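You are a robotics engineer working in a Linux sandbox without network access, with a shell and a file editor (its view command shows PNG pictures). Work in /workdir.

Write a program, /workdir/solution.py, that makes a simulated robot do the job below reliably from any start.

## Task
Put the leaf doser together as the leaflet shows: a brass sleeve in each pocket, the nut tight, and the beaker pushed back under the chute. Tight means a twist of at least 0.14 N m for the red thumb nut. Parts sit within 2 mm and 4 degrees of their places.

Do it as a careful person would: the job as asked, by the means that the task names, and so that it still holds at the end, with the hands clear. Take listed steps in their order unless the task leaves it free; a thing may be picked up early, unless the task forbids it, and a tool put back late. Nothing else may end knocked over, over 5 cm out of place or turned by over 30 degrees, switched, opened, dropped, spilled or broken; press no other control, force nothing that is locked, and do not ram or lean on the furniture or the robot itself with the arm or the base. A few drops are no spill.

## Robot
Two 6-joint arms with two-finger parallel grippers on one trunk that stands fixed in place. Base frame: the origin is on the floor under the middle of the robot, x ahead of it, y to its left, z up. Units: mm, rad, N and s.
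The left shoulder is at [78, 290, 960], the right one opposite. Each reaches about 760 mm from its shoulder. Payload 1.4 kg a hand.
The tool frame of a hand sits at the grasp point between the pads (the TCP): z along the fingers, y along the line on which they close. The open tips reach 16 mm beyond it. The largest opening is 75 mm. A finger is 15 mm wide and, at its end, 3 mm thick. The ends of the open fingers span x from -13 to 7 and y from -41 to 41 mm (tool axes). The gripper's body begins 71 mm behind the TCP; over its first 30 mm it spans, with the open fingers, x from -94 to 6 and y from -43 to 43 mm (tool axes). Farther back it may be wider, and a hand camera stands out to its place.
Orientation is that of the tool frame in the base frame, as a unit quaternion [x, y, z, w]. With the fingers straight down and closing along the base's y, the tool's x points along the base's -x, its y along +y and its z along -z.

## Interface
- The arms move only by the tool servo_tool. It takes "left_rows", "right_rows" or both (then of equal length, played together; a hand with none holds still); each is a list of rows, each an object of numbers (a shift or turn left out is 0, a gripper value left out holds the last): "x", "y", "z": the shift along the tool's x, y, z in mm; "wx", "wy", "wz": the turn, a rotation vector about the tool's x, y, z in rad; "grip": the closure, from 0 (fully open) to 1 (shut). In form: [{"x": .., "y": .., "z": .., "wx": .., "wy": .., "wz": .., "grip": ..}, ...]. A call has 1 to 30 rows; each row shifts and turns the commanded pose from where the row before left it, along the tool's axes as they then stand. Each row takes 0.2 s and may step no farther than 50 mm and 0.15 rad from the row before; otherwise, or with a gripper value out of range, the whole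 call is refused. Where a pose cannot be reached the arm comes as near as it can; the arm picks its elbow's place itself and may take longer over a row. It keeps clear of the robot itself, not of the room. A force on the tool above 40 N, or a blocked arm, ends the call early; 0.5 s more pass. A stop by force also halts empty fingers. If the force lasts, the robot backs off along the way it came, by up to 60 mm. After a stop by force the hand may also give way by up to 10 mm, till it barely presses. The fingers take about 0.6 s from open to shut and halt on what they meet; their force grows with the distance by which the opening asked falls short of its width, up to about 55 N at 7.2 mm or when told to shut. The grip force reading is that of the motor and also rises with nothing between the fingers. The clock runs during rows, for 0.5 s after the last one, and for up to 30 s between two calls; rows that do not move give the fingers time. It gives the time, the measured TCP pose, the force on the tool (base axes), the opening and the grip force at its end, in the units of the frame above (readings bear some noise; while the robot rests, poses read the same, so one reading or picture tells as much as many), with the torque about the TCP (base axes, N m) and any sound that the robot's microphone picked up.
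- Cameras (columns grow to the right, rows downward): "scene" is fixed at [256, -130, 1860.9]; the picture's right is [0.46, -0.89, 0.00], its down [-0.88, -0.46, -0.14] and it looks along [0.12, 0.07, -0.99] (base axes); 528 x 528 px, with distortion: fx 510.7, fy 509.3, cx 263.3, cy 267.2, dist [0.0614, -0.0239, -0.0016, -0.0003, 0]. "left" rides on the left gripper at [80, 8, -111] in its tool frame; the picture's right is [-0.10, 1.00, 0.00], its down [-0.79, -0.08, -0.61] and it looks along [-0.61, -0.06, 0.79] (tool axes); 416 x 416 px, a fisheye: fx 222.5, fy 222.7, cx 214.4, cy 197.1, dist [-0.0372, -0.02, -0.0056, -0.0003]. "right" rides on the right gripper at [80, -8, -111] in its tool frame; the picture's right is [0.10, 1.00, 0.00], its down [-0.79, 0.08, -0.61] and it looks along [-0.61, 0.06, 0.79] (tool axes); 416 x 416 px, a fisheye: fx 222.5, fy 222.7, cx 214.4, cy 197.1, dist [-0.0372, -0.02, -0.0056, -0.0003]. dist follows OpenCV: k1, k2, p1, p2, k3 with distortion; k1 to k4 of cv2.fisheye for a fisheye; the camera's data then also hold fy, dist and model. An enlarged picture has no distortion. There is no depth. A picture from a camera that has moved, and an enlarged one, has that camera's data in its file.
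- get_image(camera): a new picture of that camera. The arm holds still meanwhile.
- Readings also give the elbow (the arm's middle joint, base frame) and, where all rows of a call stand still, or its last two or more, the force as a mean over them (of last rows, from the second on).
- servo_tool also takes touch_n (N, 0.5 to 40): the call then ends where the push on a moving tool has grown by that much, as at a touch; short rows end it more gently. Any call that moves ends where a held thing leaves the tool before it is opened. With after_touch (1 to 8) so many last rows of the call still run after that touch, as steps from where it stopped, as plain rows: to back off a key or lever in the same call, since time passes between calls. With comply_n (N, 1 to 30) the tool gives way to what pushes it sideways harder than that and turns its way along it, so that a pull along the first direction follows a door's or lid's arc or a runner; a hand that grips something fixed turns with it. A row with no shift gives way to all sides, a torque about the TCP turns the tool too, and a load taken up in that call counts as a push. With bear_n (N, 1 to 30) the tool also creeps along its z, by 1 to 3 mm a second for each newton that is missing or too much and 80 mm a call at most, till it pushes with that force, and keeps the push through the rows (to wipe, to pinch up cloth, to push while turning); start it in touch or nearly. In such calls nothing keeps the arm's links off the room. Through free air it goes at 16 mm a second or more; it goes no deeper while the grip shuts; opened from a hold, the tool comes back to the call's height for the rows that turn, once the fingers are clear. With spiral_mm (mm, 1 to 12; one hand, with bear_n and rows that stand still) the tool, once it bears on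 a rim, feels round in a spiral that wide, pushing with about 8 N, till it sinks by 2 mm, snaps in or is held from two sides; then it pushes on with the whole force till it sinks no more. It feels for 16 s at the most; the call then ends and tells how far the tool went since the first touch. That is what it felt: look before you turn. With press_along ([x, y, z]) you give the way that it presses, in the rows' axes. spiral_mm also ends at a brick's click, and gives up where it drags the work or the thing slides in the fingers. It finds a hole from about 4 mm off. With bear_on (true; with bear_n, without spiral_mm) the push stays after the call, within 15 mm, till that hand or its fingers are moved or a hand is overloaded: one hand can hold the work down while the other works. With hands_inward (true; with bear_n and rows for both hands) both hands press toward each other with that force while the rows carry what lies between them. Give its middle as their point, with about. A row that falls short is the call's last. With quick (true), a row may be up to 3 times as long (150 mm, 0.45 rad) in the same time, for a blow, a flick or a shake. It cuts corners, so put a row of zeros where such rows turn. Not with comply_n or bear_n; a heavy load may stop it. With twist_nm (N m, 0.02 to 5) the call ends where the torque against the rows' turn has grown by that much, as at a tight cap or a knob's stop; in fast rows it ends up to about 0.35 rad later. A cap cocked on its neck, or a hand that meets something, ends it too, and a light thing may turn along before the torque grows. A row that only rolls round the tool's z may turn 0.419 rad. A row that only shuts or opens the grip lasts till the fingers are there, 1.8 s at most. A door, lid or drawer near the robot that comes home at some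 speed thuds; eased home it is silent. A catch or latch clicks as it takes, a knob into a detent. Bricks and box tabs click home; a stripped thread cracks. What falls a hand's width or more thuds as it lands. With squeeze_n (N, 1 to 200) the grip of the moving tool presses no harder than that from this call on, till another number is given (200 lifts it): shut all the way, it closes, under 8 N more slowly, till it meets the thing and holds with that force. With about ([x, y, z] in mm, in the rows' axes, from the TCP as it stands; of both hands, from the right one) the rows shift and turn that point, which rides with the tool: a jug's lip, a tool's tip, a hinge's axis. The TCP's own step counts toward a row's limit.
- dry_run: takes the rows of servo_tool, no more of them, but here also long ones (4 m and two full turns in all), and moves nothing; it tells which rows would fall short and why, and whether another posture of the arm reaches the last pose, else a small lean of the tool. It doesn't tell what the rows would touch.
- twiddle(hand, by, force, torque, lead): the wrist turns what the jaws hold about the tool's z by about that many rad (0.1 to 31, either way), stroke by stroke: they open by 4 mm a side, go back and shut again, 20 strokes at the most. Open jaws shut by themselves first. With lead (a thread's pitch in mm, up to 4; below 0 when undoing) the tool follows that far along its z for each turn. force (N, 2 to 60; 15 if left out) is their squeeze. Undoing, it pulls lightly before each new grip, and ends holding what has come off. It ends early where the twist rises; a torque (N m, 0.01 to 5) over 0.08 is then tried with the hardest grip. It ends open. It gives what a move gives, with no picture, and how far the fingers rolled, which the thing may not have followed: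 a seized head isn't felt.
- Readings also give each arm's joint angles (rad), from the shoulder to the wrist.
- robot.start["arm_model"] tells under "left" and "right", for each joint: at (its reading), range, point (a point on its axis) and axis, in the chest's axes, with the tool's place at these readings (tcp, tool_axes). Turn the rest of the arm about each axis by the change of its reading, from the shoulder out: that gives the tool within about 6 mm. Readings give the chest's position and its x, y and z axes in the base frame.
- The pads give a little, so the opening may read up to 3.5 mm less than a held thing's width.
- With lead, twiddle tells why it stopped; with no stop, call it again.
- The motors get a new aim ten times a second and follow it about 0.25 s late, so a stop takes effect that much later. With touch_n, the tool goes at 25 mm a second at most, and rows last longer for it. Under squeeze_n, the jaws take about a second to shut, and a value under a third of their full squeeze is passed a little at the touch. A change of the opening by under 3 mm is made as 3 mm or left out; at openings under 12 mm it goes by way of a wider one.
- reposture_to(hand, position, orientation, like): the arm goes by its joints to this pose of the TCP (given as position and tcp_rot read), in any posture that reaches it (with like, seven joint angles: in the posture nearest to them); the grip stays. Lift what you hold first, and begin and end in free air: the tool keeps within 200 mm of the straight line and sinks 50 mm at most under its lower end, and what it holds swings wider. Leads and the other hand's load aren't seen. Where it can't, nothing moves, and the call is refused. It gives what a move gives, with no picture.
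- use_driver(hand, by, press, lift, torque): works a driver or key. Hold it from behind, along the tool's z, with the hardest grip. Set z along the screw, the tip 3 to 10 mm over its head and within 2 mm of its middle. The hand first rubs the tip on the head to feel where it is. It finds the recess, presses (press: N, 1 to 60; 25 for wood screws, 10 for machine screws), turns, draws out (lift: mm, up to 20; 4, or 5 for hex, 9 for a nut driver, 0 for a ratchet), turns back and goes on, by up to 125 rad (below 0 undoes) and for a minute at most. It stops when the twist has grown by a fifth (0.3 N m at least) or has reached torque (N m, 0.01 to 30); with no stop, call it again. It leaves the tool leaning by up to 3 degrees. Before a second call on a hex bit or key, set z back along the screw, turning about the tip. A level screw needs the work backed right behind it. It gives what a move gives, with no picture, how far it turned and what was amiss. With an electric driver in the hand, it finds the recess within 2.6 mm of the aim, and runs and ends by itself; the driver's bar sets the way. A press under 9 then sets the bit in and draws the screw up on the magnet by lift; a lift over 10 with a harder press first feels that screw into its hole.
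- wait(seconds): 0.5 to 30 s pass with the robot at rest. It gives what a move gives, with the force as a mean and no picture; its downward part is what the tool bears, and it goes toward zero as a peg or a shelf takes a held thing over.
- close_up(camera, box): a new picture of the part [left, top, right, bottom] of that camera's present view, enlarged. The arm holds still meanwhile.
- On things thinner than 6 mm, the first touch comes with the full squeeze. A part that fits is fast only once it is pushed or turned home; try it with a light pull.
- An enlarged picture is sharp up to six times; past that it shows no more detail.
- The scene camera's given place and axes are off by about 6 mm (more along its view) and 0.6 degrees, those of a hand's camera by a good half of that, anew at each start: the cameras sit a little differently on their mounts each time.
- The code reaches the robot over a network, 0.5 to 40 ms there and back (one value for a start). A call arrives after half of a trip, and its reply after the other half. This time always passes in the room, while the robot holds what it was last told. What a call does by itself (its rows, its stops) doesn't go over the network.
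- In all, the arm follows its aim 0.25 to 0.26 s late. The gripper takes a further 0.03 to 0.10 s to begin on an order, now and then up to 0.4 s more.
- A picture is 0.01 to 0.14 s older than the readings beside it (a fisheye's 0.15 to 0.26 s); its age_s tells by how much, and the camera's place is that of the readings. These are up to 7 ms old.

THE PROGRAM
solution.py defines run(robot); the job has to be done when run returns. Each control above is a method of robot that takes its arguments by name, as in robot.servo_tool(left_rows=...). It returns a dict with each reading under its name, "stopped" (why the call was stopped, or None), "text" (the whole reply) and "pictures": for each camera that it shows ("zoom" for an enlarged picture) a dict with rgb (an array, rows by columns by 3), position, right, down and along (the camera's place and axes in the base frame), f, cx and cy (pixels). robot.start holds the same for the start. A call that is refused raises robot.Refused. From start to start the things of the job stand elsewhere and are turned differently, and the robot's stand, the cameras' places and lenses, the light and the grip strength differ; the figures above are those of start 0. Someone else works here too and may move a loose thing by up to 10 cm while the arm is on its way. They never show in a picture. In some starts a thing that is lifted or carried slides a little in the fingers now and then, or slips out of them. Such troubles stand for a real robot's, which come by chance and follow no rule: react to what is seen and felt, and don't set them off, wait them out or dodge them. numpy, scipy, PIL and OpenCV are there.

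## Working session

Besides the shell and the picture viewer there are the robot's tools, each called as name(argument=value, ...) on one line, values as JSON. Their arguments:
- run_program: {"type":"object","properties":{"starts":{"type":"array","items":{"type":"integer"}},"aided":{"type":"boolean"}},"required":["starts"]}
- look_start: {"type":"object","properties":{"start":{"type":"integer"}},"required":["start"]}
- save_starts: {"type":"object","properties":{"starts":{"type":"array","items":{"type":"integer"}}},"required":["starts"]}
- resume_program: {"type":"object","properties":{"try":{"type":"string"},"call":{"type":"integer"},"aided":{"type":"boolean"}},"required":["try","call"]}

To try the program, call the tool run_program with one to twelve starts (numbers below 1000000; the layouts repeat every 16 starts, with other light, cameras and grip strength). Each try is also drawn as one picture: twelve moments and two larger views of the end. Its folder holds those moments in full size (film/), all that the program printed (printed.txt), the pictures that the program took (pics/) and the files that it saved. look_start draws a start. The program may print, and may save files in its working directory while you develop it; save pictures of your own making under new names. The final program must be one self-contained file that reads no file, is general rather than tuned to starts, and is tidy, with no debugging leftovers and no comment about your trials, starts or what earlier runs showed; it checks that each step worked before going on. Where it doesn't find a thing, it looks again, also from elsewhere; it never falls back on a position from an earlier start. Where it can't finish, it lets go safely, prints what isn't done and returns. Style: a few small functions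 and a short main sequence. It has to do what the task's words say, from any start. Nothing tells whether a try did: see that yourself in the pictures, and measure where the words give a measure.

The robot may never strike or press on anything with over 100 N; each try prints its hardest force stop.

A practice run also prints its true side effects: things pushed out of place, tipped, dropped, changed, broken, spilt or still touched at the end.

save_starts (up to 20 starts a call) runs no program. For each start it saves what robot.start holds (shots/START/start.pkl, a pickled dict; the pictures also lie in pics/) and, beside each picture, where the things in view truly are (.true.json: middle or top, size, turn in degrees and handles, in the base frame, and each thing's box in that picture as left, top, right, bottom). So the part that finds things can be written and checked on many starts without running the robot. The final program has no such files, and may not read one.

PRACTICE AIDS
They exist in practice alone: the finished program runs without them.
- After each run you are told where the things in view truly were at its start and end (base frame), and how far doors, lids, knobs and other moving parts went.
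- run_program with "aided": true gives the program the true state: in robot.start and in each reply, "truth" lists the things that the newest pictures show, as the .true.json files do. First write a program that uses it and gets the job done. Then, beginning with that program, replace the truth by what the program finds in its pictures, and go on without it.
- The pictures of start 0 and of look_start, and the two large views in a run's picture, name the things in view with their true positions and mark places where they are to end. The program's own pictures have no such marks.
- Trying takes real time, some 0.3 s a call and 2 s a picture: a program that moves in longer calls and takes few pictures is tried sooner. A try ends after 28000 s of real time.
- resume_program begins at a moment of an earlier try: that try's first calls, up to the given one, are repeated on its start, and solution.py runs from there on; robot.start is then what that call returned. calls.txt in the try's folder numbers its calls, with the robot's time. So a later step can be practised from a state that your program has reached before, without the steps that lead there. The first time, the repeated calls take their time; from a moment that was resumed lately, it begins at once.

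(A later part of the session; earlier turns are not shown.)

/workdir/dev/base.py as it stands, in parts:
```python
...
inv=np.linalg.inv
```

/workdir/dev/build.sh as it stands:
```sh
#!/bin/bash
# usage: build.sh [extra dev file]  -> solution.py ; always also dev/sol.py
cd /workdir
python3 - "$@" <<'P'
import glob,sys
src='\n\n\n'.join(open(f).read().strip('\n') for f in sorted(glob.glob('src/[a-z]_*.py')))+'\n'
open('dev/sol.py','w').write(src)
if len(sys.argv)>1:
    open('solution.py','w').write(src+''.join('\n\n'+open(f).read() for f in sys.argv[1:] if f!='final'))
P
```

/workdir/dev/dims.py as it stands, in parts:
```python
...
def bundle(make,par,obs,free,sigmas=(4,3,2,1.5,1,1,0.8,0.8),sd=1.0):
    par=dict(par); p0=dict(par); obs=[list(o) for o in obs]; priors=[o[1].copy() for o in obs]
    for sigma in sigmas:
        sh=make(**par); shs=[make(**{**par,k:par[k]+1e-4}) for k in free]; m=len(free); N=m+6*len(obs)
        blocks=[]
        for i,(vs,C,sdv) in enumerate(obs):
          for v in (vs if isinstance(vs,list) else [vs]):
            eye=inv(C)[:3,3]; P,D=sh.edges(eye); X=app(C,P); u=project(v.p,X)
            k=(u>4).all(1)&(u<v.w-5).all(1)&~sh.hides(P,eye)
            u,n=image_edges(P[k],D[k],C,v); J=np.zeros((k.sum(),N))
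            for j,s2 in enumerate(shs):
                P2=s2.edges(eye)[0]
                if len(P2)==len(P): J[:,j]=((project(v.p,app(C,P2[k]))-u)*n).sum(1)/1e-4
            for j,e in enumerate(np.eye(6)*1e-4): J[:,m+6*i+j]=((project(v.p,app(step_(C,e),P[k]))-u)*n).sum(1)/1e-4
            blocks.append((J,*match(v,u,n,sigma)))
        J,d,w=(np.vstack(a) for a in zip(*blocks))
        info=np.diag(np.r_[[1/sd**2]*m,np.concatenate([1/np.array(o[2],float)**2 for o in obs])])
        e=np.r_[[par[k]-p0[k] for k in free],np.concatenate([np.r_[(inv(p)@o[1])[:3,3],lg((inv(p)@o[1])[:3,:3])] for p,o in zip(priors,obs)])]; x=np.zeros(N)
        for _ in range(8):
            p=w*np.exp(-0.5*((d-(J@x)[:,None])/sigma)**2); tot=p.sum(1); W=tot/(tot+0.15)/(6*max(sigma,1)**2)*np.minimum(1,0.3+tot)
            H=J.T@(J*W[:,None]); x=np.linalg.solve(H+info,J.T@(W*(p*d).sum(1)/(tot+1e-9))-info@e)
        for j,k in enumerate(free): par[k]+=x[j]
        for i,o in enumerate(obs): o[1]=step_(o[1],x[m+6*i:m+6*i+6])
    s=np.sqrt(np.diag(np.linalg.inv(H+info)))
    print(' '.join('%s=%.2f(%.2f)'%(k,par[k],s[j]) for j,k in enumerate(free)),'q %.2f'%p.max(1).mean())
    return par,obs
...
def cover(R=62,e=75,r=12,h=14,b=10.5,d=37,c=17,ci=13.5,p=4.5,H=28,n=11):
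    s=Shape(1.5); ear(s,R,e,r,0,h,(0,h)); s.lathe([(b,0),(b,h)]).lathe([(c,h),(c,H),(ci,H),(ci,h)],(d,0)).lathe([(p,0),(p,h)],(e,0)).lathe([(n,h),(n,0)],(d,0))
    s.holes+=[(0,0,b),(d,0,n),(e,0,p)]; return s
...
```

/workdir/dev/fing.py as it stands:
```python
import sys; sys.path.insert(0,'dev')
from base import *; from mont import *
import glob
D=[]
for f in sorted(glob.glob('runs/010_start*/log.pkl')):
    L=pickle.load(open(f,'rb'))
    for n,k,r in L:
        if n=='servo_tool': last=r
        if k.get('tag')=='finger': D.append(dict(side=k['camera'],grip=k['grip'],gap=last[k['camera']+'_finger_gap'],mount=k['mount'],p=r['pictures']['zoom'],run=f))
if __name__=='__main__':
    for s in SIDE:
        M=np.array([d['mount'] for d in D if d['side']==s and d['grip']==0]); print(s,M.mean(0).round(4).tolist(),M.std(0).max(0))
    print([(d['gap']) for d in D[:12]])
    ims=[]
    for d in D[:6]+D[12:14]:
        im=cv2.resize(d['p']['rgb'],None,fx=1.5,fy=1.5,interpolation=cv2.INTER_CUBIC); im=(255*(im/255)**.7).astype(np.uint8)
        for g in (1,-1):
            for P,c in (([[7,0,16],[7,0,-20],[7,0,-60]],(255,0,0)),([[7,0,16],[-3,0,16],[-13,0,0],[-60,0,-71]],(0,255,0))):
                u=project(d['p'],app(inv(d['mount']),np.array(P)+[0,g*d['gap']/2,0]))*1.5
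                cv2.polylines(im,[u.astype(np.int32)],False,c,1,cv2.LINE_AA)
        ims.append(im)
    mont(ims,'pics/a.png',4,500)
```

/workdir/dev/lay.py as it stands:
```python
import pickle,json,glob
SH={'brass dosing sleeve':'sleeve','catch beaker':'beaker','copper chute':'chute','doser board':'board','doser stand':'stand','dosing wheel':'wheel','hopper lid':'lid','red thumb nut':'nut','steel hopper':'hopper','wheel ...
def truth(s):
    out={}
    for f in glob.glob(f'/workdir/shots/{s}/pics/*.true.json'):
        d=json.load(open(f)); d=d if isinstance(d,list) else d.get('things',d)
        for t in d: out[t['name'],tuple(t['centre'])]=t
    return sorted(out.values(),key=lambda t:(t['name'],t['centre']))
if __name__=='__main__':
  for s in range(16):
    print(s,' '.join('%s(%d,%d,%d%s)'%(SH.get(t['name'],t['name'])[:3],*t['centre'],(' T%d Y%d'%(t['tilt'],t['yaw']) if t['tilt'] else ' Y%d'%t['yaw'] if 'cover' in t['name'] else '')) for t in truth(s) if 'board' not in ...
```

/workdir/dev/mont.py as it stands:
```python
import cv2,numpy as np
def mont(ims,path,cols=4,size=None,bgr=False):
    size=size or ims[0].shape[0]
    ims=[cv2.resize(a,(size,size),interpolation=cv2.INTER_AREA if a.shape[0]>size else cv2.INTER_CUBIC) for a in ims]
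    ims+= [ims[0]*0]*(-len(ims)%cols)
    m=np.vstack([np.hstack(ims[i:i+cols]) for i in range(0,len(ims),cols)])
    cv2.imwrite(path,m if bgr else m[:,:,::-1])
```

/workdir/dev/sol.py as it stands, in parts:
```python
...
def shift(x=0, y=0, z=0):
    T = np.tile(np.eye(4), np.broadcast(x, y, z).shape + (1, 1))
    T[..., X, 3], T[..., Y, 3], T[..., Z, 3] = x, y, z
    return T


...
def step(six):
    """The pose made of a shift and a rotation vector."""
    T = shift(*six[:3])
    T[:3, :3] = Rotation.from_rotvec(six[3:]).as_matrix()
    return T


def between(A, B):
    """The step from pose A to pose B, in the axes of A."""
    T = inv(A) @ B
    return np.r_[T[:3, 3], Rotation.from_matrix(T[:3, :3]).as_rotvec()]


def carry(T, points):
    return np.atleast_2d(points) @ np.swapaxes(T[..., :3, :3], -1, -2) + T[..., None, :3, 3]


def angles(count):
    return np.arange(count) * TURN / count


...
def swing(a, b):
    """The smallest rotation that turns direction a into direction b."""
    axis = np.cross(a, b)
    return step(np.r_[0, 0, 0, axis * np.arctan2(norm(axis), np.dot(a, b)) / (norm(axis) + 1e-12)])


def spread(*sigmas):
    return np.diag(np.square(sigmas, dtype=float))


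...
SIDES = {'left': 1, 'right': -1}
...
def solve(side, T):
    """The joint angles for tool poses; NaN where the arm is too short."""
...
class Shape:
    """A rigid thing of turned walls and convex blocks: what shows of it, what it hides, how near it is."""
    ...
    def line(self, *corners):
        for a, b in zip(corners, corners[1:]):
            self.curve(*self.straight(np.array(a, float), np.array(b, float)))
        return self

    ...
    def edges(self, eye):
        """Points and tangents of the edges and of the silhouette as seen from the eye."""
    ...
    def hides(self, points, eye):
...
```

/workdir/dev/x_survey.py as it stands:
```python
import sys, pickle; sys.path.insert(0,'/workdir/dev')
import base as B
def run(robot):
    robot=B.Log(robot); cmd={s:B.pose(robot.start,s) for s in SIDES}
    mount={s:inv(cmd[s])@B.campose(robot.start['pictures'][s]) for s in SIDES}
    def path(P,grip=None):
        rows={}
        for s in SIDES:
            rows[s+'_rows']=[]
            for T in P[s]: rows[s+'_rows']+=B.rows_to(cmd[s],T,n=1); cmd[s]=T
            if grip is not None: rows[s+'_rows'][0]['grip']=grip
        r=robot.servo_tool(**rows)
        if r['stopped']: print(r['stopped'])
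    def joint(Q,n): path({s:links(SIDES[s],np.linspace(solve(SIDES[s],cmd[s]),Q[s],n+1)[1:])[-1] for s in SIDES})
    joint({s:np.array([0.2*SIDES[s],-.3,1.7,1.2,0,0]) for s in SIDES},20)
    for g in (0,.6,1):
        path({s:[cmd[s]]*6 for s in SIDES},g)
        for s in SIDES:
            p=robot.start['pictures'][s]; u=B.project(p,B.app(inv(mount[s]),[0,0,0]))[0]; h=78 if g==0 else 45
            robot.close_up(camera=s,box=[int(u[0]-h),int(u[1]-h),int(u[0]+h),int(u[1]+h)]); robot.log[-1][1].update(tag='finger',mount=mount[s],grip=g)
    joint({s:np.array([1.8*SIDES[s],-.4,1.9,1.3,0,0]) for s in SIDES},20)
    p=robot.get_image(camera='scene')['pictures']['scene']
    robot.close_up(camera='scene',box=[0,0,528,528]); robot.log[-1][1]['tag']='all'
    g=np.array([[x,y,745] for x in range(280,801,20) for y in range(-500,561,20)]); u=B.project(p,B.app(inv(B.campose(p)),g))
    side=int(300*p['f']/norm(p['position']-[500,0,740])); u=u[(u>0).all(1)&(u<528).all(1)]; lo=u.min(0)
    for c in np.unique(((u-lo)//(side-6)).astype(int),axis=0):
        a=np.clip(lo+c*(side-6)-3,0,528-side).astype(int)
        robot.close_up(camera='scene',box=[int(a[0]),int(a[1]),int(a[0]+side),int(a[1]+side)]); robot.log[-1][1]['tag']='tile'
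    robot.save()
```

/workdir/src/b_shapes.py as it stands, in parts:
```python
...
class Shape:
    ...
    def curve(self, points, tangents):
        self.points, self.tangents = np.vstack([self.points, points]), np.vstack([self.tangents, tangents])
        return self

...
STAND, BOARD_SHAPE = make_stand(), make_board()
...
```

View /workdir/pics/a.png

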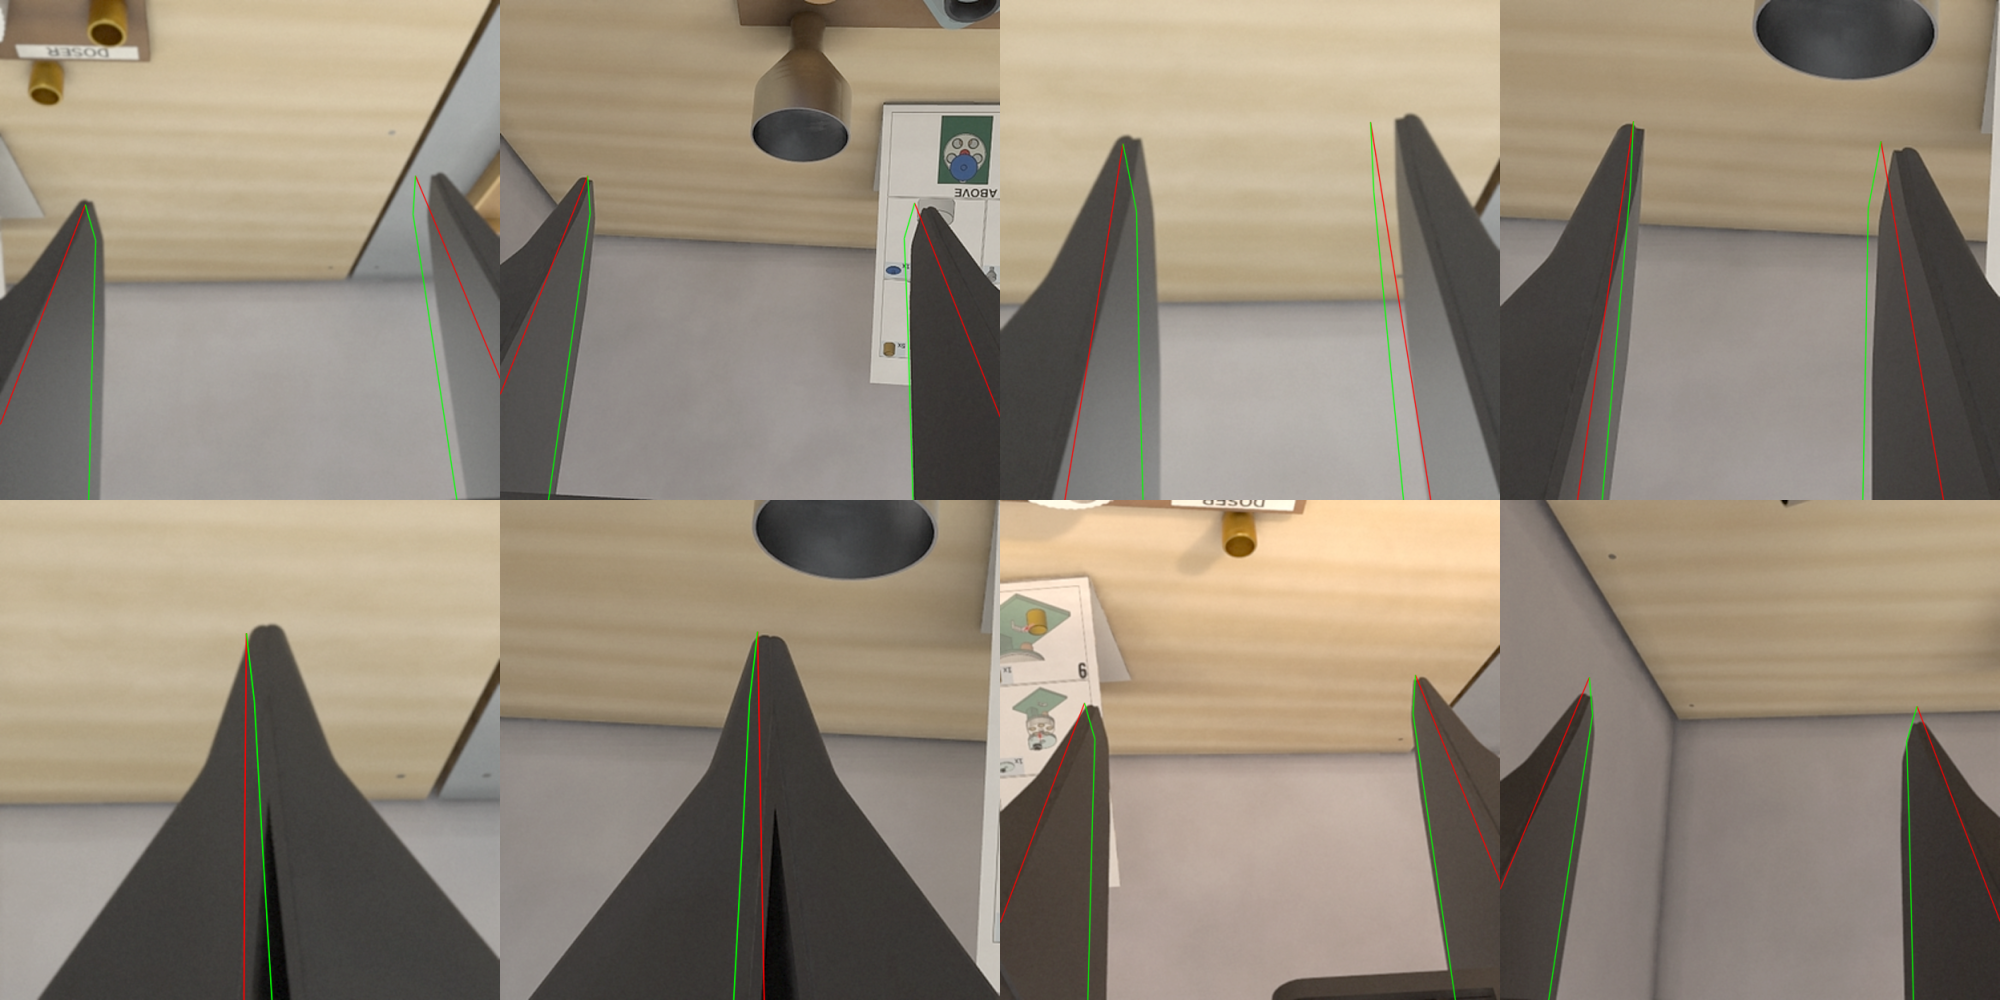

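```bash
cd /workdir && cat > src/c_vision.py <<'E'
# ------------------------------------------------------------------ vision

RANDOM = np.random.default_rng(0)


def camera_pose(picture):
    T = shift(*picture['position'])
    T[:3, :3] = Rotation.from_matrix(np.c_[picture['right'], picture['down'], picture['along']]).as_matrix()
    return T


def raw_pixels(lens, points):
    """Where points in a camera's frame lie in its plain, distorted picture."""
    K = np.array([[lens['f'], 0, lens['cx']], [0, lens['fy'], lens['cy']], [0, 0, 1.]])
    model = cv2.fisheye if lens['model'] == 'fisheye' else cv2
    points = np.c_[points[:, :2], points[:, Z].clip(1)]
    return model.projectPoints(points[None], np.zeros(3), np.zeros(3), K, np.array(lens['dist'], float))[0].reshape(-1, 2)


class View:
    """An enlarged picture and its gradients."""

    def __init__(self, picture):
        self.rgb, self.f, self.centre = picture['rgb'], picture['f'], np.array([picture['cx'], picture['cy']])
        self.size = np.array(self.rgb.shape[1::-1])
        red, green, blue = cv2.split(cv2.GaussianBlur(np.sqrt(self.rgb.astype(np.float32) / 255 + 0.02), (0, 0), 1))
        channels = np.dstack([(red + green + blue) / 3, 1.5 * (red - green), 0.6 * (red + green) - 1.2 * blue])
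        self.gx, self.gy = (cv2.Sobel(channels, cv2.CV_32F, dx, 1 - dx, scale=1 / 8) for dx in (1, 0))
        self.maps = {}

    def pixels(self, points):
        return self.f * points[:, :2] / points[:, 2:].clip(1) + self.centre

    def shows(self, points):
        u = self.pixels(points)
        return (points[:, Z] > 15) & (u > 3).all(1) & (u < self.size - 4).all(1)

    def edge_maps(self, cell):
        """Coarse maps of edge strength, one for each of twelve directions."""
        if cell not in self.maps:
            xx, xy, yy = ((a * b).sum(2) for a, b in ((self.gx, self.gx), (self.gx, self.gy), (self.gy, self.gy)))
            maps = []
            for c, s in zip(np.cos(angles(24)[:12]).tolist(), np.sin(angles(24)[:12]).tolist()):
                across = abs(c * c * xx + 2 * c * s * xy + s * s * yy)
                strength = (np.sqrt(across) - 2 * np.sqrt(abs(xx + yy - across)) - 0.002).clip(0)
                strength = cv2.dilate(strength / (strength + 0.008), np.ones((cell | 1, cell | 1), np.uint8))
                maps.append(cv2.GaussianBlur(strength, (0, 0), 0.6 * cell)[::cell, ::cell])
            self.maps[cell] = np.array(maps) - 0.7 * cv2.GaussianBlur(np.mean(maps, 0), (0, 0), 3)
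        return self.maps[cell]

    def peaks(self, u, normals, span):
        """Offsets and strengths of the four best edges along each normal."""
        offsets = np.arange(-span, span + .1, 0.5)
        at = (u[:, None] + normals[:, None] * offsets[:, None]).astype(np.float32)
        gx, gy = (cv2.remap(g, at, None, cv2.INTER_LINEAR) for g in (self.gx, self.gy))
        nx, ny = normals.T[..., None, None]
        across, along = norm(gx * nx + gy * ny, axis=2), norm(gx * ny - gy * nx, axis=2)
        a, b, c = across[:, :-2], across[:, 1:-1], across[:, 2:]
        strength = (b - 1.5 * along[:, 1:-1] - 0.002).clip(0) * ((b > a) & (b >= c))
        exact = offsets[1:-1] + np.clip(0.25 * (a - c) / np.minimum(a - 2 * b + c, -1e-9), -1, 1)
        best = np.argsort(-strength, 1)[:, :4]
        exact, strength = np.take_along_axis(exact, best, 1), np.take_along_axis(strength, best, 1)
        return exact, strength / (strength + 0.01)


def mosaic(whole, tiles):
    """One picture, as sharp as the tiles, of the part of the whole picture that they cover."""
    f = np.median([tile['f'] for tile in tiles])
    boxes = np.array([(np.array([(0, 0), tile['rgb'].shape[1::-1]]) - (tile['cx'], tile['cy'])) * f / tile['f']
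                      for tile in tiles])
    centre, size = -boxes.min((0, 1)), tuple(np.ptp(boxes, axis=(0, 1)).astype(int))

    def warp(picture, image):
        k = f / picture['f']
        return cv2.warpAffine(image.astype(np.float32), np.c_[k * np.eye(2), centre - k * np.array(
            [picture['cx'], picture['cy']])], size, borderValue=0)
    rgb = warp(whole, whole['rgb'])
    for tile in tiles:
        part, covered = warp(tile, tile['rgb']), warp(tile, np.ones(tile['rgb'].shape[:2])) > 0.999
        rgb[covered] = part[covered] * np.median((rgb[covered][::9] + 1) / (part[covered][::9] + 1))
    return dict(rgb=rgb, f=f, cx=centre[X], cy=centre[Y])


def outline(view, shape, C, covers=(), most=400):
    """The edge samples that show of a shape at pose C in the camera: points, pixels, normals."""
    eye = inv(C)[:3, 3]
    points, tangents = shape.edges(eye)
    k = np.flatnonzero(view.shows(carry(C, points)))
    k = k[::len(k) // (2 * most) + 1]
    for other, T in [(shape, C), *covers]:
        k = k[~other.hides(carry(inv(T) @ C, points[k]), inv(T)[:3, 3])]
    u = view.pixels(carry(C, points[k]))
    along = view.pixels(carry(C, points[k] + 0.1 * tangents[k])) - u
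    return points[k], u, along[:, ::-1] * (-1, 1) / (norm(along, axis=1, keepdims=True) + 1e-9)


def sweep(view, shape, C, reach, cell, covers=()):
    """How well the outline matches when it is shifted by up to reach pixels; and the shifts."""
    _, u, normals = outline(view, shape, C, covers, 160)
    half = int(reach / cell) + 1
    maps, scores = view.edge_maps(cell), np.zeros((2 * half + 1, 2 * half + 1), np.float32)
    ways = np.round(np.arctan2(normals[:, Y], normals[:, X]) / np.pi * 12).astype(int) % 12
    for way, (x, y) in zip(ways.tolist(), (np.round(u / cell).astype(int) - half).tolist()):
        window = maps[way, max(y, 0):y + 2 * half + 1, max(x, 0):x + 2 * half + 1]
        scores[max(-y, 0):, max(-x, 0):][:len(window), :window.shape[1]] += window
    return scores / (len(u) + 10), cell * (np.moveaxis(np.indices(scores.shape)[::-1], 0, -1) - half)


def slide(view, shape, C, reach, covers):
    """Turns the pose about the camera to where its outline matches best."""
    scores, shifts = sweep(view, shape, C, reach, 3 if reach < 70 else 5, covers)
    ray = carry(C, shape.points.mean(0))[0]
    return scores.max(), swing(ray, ray + np.r_[shifts.reshape(-1, 2)[scores.argmax()] * ray[Z] / view.f, 0]) @ C


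def refine(views, shape, C, prior, info, covers, stages=((12, 30), (6, 12), (4, 1))):
    """Draws a pose onto the edges near it: the pose, what the pictures tell of it, and its score."""
    for span, starts in stages:
        rows = []
        for view in views:
            points, u, normals = outline(view, shape, C, covers)
            if len(u) > 5:
                depth = carry(C, points)[:, 2:]
                pull = np.c_[normals * view.f, ((view.centre - u) * normals).sum(1)] / depth @ C[:3, :3]
                rows.append((np.c_[pull, np.cross(points, pull)], *view.peaks(u, normals, span)))
        if not rows:
            return C, 0 * info, 0
        J, offsets, strengths = (np.vstack(column) for column in zip(*rows))
        error, squares = between(prior, C), (J[:, :, None] * J[:, None]).reshape(-1, 36)
        x = RANDOM.normal(size=(starts, 6)) @ np.linalg.cholesky(inv(J.T @ J / len(J) * (7 / span) ** 2 + info)).T
        x[0] = 0
        for sigma in np.r_[np.geomspace(span / 4, 0.9, 7), [0.9] * 3]:
            support = strengths * np.exp(-0.5 * ((offsets - (x @ J.T)[..., None]) / sigma) ** 2)
            weights = 1 / (support.sum(2) + 0.3) / (8 * sigma ** 2)
            H = (weights * support.sum(2) @ squares).reshape(-1, 6, 6)
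            x = np.linalg.solve(H + info, (weights * (support * offsets).sum(2) @ J - info @ error)[..., None])[..., 0]
        scores = support.max(2).sum(1) / (len(J) + 10)
        best = np.argmax(scores - 0.004 * ((x + error) @ info * (x + error)).sum(1))
        C = C @ step(x[best])
    return C, H[best], scores[best]


def fit(views, shape, prior, doubt, covers=()):
    """The pose in the camera that suits the pictures and a prior with the covariance doubt."""
    info, root = inv(doubt), np.linalg.cholesky(doubt)
    guesses = [prior @ step(root @ x) for x in RANDOM.normal(size=(14, 6))]
    middle = shape.points.mean(0)
    reach = 3 * np.std([views[0].pixels(carry(C, middle))[0] for C in guesses], axis=0).max()
    starts = [prior]
    if reach > 9:
        slid = sorted((slide(views[0], shape, C, min(1.4 * reach, 200), covers) for C in [prior] + guesses),
                      key=lambda pair: -pair[0])
        starts += [C for _, C in slid[:3]]
    fits = [refine(views, shape, C, prior, info, covers) for C in starts]
    return max(fits, key=lambda one: one[2] - 0.004 * between(prior, one[0]) @ info @ between(prior, one[0]))
E
cat > dev/dv.py <<'E'
import sys,pickle,glob,time; sys.path.insert(0,'/workdir/dev')
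import sol; from sol import *
from mont import mont
np.set_printoptions(precision=2,suppress=True,linewidth=200)
def canvas(view,k=2): return cv2.resize(np.clip(view.rgb,0,255).astype(np.uint8),None,fx=k,fy=k,interpolation=cv2.INTER_CUBIC)
def draw(view,shape,C,im=None,k=2,col=(0,255,0),covers=(),r=12):
    if im is None: im=canvas(view,k)
    for x,y in (outline(view,shape,C,covers,3000)[1]+.5)*k-.5: cv2.circle(im,(int(x*16),int(y*16)),r,col,-1,cv2.LINE_AA,4)
    return im
def bundle(make,par,obs,free,sigmas=(5,3,2,1.5,1,1,.8),sd=1.0,quiet=False):
    """obs: dicts(views=[(view,kwargs)],C,sd,covers)"""
    par=dict(par); p0=dict(par)
    for o in obs: o.setdefault('prior',o['C'].copy())
    m=len(free)
    for sigma in sigmas:
        sets=[]; cache={}
        for o in obs:
            rows=[]; C=o['C']; eye=inv(C)[:3,3]
            for v,kw in o['views']:
                key=str(kw)
                if key not in cache: cache[key]=[make(**par,**kw)]+[make(**{**par,k:par[k]+1e-4},**kw) for k in free]
                sh,*shs=cache[key]; P,D=sh.edges(eye); k=v.shows(carry(C,P))&~sh.hides(P,eye)
                for other,T in o.get('covers',()): k&=~other.hides(carry(inv(T)@C,P),inv(T)[:3,3])
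                if k.sum()<5: continue
                u=v.pixels(carry(C,P[k])); t=v.pixels(carry(C,P[k]+.1*D[k]))-u; n=t[:,::-1]*(-1,1)/(norm(t,axis=1,keepdims=True)+1e-9)
                J=np.zeros((k.sum(),m+6))
                for j,s2 in enumerate(shs):
                    P2,_=s2.edges(eye)
                    if len(P2)==len(P): J[:,j]=((v.pixels(carry(C,P2[k]))-u)*n).sum(1)*1e4
                for j,e in enumerate(np.eye(6)*1e-4): J[:,m+j]=((v.pixels(carry(C@step(e),P[k]))-u)*n).sum(1)*1e4
                rows.append((J,*v.peaks(u,n,3*sigma+1.5)))
            sets.append([np.vstack(a) for a in zip(*rows)])
        N=m+6*len(obs); info=np.diag(np.r_[[1/sd**2]*m,np.concatenate([1/np.array(o['sd'],float)**2 for o in obs])])
        e=np.r_[[par[k]-p0[k] for k in free],np.concatenate([between(o['prior'],o['C']) for o in obs])]; x=np.zeros(N)
        for _ in range(6):
            H=info.copy(); g=-info@e
            for i,(J,d,w) in enumerate(sets):
                ix=np.r_[:m,m+6*i:m+6*i+6]; p=w*np.exp(-.5*((d-(J@x[ix])[:,None])/sigma)**2); W=1/(p.sum(1)+.3)/(8*sigma**2)
                H[np.ix_(ix,ix)]+=J.T@(J*(W*p.sum(1))[:,None]); g[ix]+=J.T@(W*(p*d).sum(1)); obs[i]['q']=p.max(1).mean()
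            x=np.linalg.solve(H,g)
        for j,k in enumerate(free): par[k]+=x[j]
        for i,o in enumerate(obs): o['C']=o['C']@step(x[m+6*i:m+6*i+6])
    s=np.sqrt(np.diag(inv(H)))
    if not quiet: print(' '.join('%s=%.2f(%.2f)'%(k,par[k],s[j]) for j,k in enumerate(free)),'q %.2f'%np.mean([o['q'] for o in obs]))
    return par
E
cat > dev/fing2.py <<'E'
from dv import *
from fing import D
def fingers(gap,a=7,at=2,b=-4,bz=14,c=-13,cy=0,d=-32,dy=1.5,e=7,ey=6,ez=-10,f=7,fy=17,tz=16,g=7,gy=1.5):
    s=Shape(1)
    for k in (1,-1):
        P=np.array([(f,fy,-30),(e,ey,ez),(a,at,tz),(a,0,tz),(b,0,bz),(c,cy,0),(d,dy,-35)])+(0,gap/2,0)
        s.line(*(P*(1,k,1))); s.line(*(np.array([(a,0,tz),(g,gy,-30)])+(0,gap/2,0))*(1,k,1))
    return s
import inspect
par={k:float(v.default) for k,v in inspect.signature(fingers).parameters.items() if k!='gap'}
obs=[]
for run in sorted({d['run'] for d in D}):
    for side in SIDES:
        ds=[d for d in D if d['run']==run and d['side']==side]; M=ds[0]['mount'].copy(); M[:3,3]=80,8*SIDES[side],-111
        vs=[(View(d['p']),dict(gap=round(d['gap']))) for d in ds[:2]]; sd=[3,3,3,.004,.004,.004]
        C,H,q=fit([vs[0][0]],fingers(75,**par),inv(M),spread(*sd)); obs.append(dict(views=vs,C=C,prior=inv(M),sd=sd))
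par=bundle(fingers,par,obs,list(par),sigmas=(6,4,3,2,2,1.5,1,1,1),sd=3)
par=bundle(fingers,par,obs,list(par),sigmas=(2,1.5,1,1,1),sd=3)
E=np.array([between(o['prior'],o['C']) for o in obs]); print(E.mean(0),E.std(0),np.array([o['q'] for o in obs]))
mont([draw(v,fingers(**par,**kw),o['C']) for o in obs[:4] for v,kw in o['views']],'pics/a.png',4,500)
E
dev/build.sh; python3 dev/fing2.py
```

```text
a=5.64(0.55) at=3.14(0.04) b=-4.98(0.63) bz=13.51(0.51) c=-18.14(0.69) cy=0.21(0.04) d=-47.29(1.05) dy=1.86(0.18) e=6.36(0.56) ey=7.68(0.08) ez=-12.78(0.55) f=6.58(0.90) fy=14.61(0.64) tz=14.84(0.48) g=6.93(0.56) gy=1.64(0.05) q 0.59
a=4.93(0.55) at=3.14(0.04) b=-5.73(0.63) bz=13.82(0.50) c=-19.04(0.69) cy=0.20(0.04) d=-49.61(1.09) dy=2.15(0.19) e=5.63(0.56) ey=7.69(0.08) ez=-12.47(0.54) f=5.96(0.92) fy=14.68(0.65) tz=15.16(0.47) g=6.20(0.56) gy=1.66(0.05) q 0.59
[-0.28  0.21  0.5   0.    0.    0.  ] [2.43 1.96 3.11 0.   0.   0.  ] [0.64 0.64 0.52 0.64 0.66 0.62 0.6  0.59 0.58 0.47 0.46 0.61 0.61 0.43 0.65 0.61 0.52 0.58 0.63 0.61 0.51 0.61 0.61 0.65]
```

View /workdir/pics/a.png

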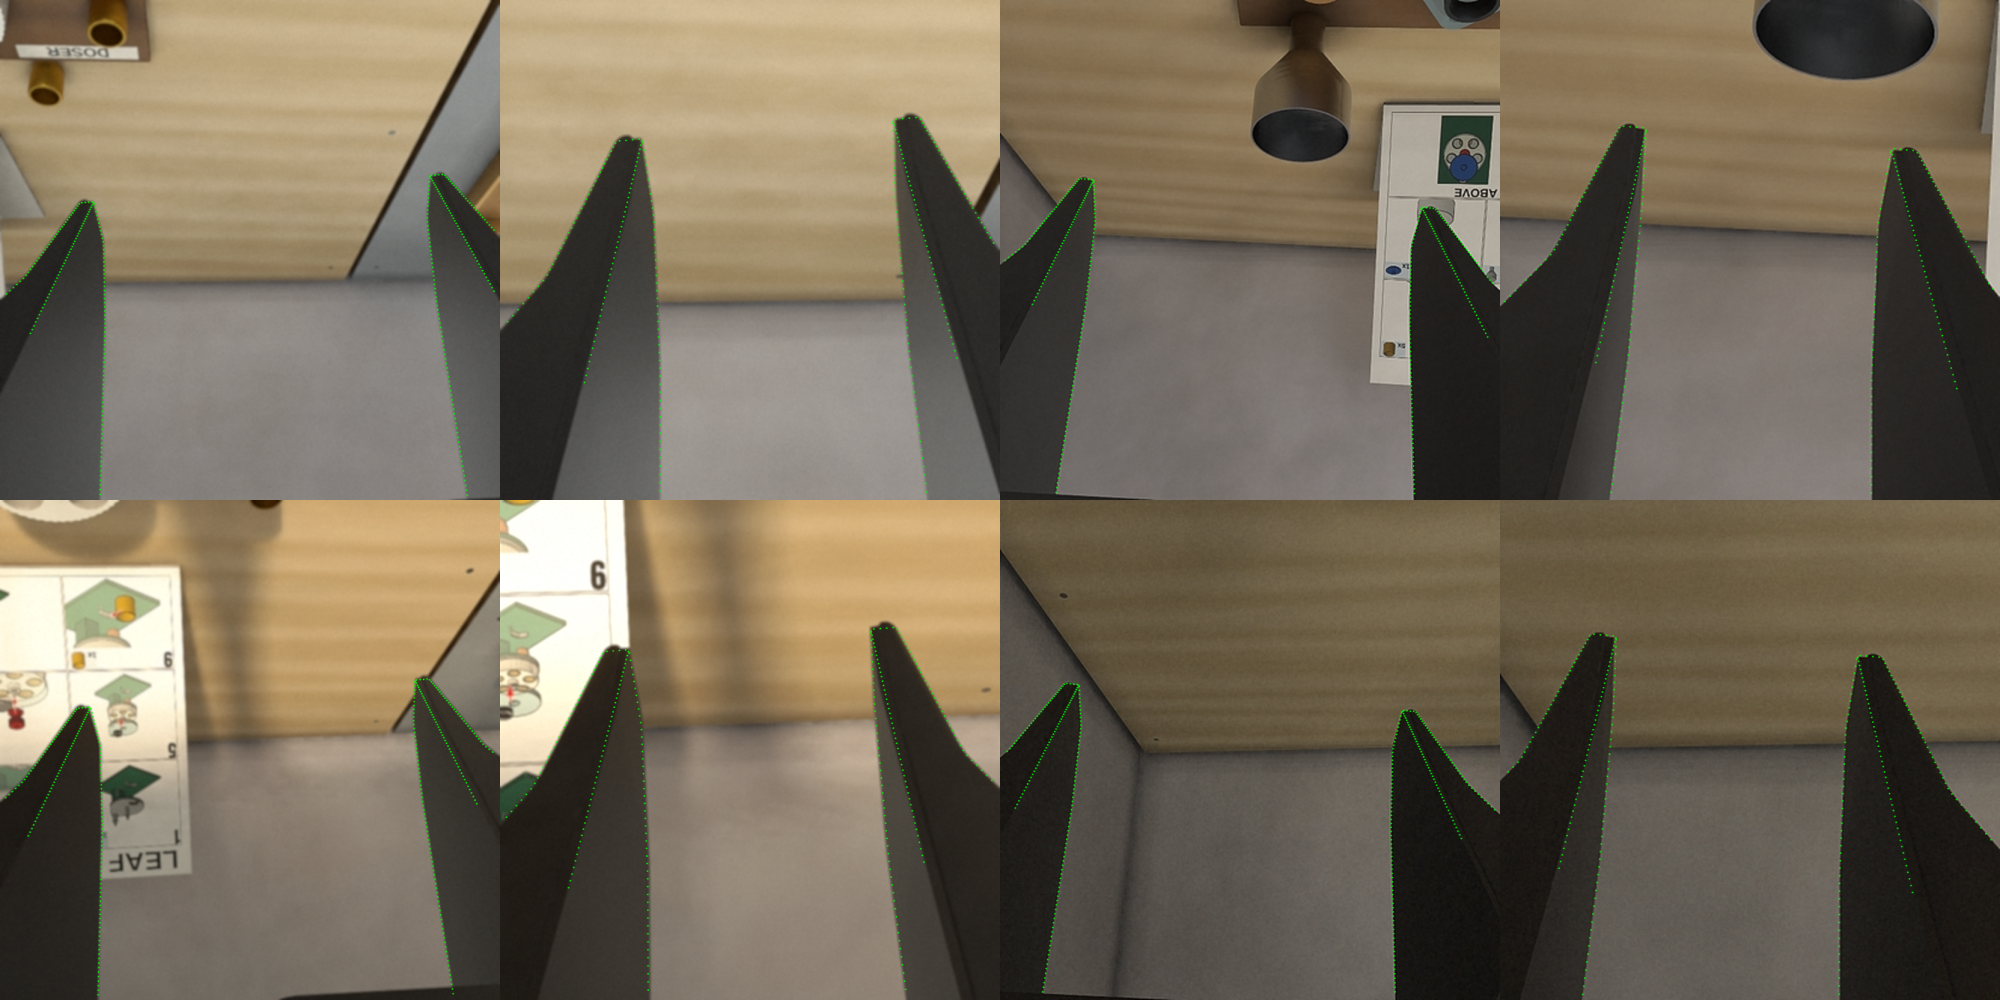

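```bash
cd /workdir && cat > dev/sv.py <<'E'
from dv import *
from lay import truth,SH
def load(s,run='010'):
    L=pickle.load(open(f'/workdir/runs/{run}_start{s}/log.pkl','rb'))
    Z=[r['pictures']['zoom'] for n,k,r in L if k.get('tag')=='tile']; A=[r['pictures']['zoom'] for n,k,r in L if k.get('tag')=='all'][0]
    return A,Z
STARTS=[8,15,6,17,18,19,20,21,23,25,26,27]
XY={0:(455,-10),1:(455,40),2:(455,90),3:(555,-10),4:(505,40),5:(555,-60),6:(505,40),7:(505,-60),8:(455,-60),9:(505,-60),10:(605,-60),11:(505,40),12:(505,40),13:(505,-10),14:(455,-60),15:(505,-60)}
def bench(s): return shift(XY[s%16][0]+12.5,XY[s%16][1],740)
def union(*shapes):
    u=Shape(shapes[0].spacing)
    for s in shapes:
        u.curve(s.points,s.tangents)
        for a in ('walls','holes','blocks','solids'): getattr(u,a).extend(getattr(s,a))
    return u
if __name__=='__main__':
    ims=[]; B=union(STAND,BOARD_SHAPE); reg={}
    for s in STARTS:
        t=time.time(); A,Zs=load(s); v=View(mosaic(A,Zs)); K=camera_pose(A); t1=time.time()
        C,H,q=fit([v],B,inv(K)@bench(s),spread(12,12,10,.012,.012,.012)); reg[s]=C
        print(s,v.size,'%.2f'%q,between(bench(s),K@C)*[1,1,1,57,57,57],'%.1f %.1f'%(t1-t,time.time()-t1))
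        if s in (8,23,25,27):
            g=np.stack(np.meshgrid(np.arange(800,-900,-1.),np.arange(650,-260,-1.)),-1)[...,::-1]
            u=v.pixels(carry(C,np.c_[g.reshape(-1,2),np.full(g.size//2,-10)])).reshape(g.shape).astype(np.float32)
            im=cv2.remap(draw(v,B,C,k=1,r=8),u,None,cv2.INTER_LINEAR)
            for x in range(-200,601,100): cv2.line(im,(0,650-x),(20,650-x),(255,0,0)); 
            cv2.line(im,(0,650+172),(1700,650+172),(255,0,0))
            ims.append(cv2.resize(im,None,fx=.6,fy=.6,interpolation=cv2.INTER_AREA))
    pickle.dump(reg,open('/workdir/dev/reg.pkl','wb'))
    cv2.imwrite('/workdir/pics/a.png',np.vstack([np.hstack(ims[:2]),np.hstack(ims[2:])])[...,::-1])
E
python3 dev/sv.py
```

```text
8 [1439 1192] 0.52 [-1.12 -4.72  0.54 -0.17 -0.03 -0.18] 0.8 0.9
15 [1528 1385] 0.49 [ -2.46 -12.57  -5.99   0.17  -0.03  -0.13] 0.9 0.9
6 [1723 1780] 0.46 [ 7.47  3.58 -9.28 -0.03 -0.23  0.2 ] 1.9 1.9
17 [2002 2024] 0.52 [-8.78 -1.44 -5.14  0.04  0.3  -0.2 ] 2.7 2.2
18 [1598 1880] 0.54 [ 10.7  -18.98  -9.38  -0.87  -0.35  -0.31] 1.8 0.9
19 [2186 1986] 0.49 [-12.97  -5.38  -6.67  -0.52   0.3    0.78] 2.3 1.8
20 [2000 2494] 0.51 [ 3.15 -5.12 -1.82 -0.63 -0.05  0.01] 3.2 1.5
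21 [2021 2024] 0.56 [-8.34  2.74  0.74  0.22  0.17 -0.77] 2.0 1.2
23 [1534 1199] 0.51 [ 6.87  0.81  0.18 -0.19 -0.1   0.36] 0.7 0.8
25 [2012 1804] 0.53 [-14.95 -12.15 -10.43  -0.27   0.35  -0.54] 1.9 1.5
26 [2012 1531] 0.54 [ 7.11  8.86  0.34  0.3  -0.3   0.3 ] 1.8 0.9
27 [2337 1522] 0.56 [ 1.45  3.06 -8.02  0.05  0.14 -0.36] 1.9 1.4
```

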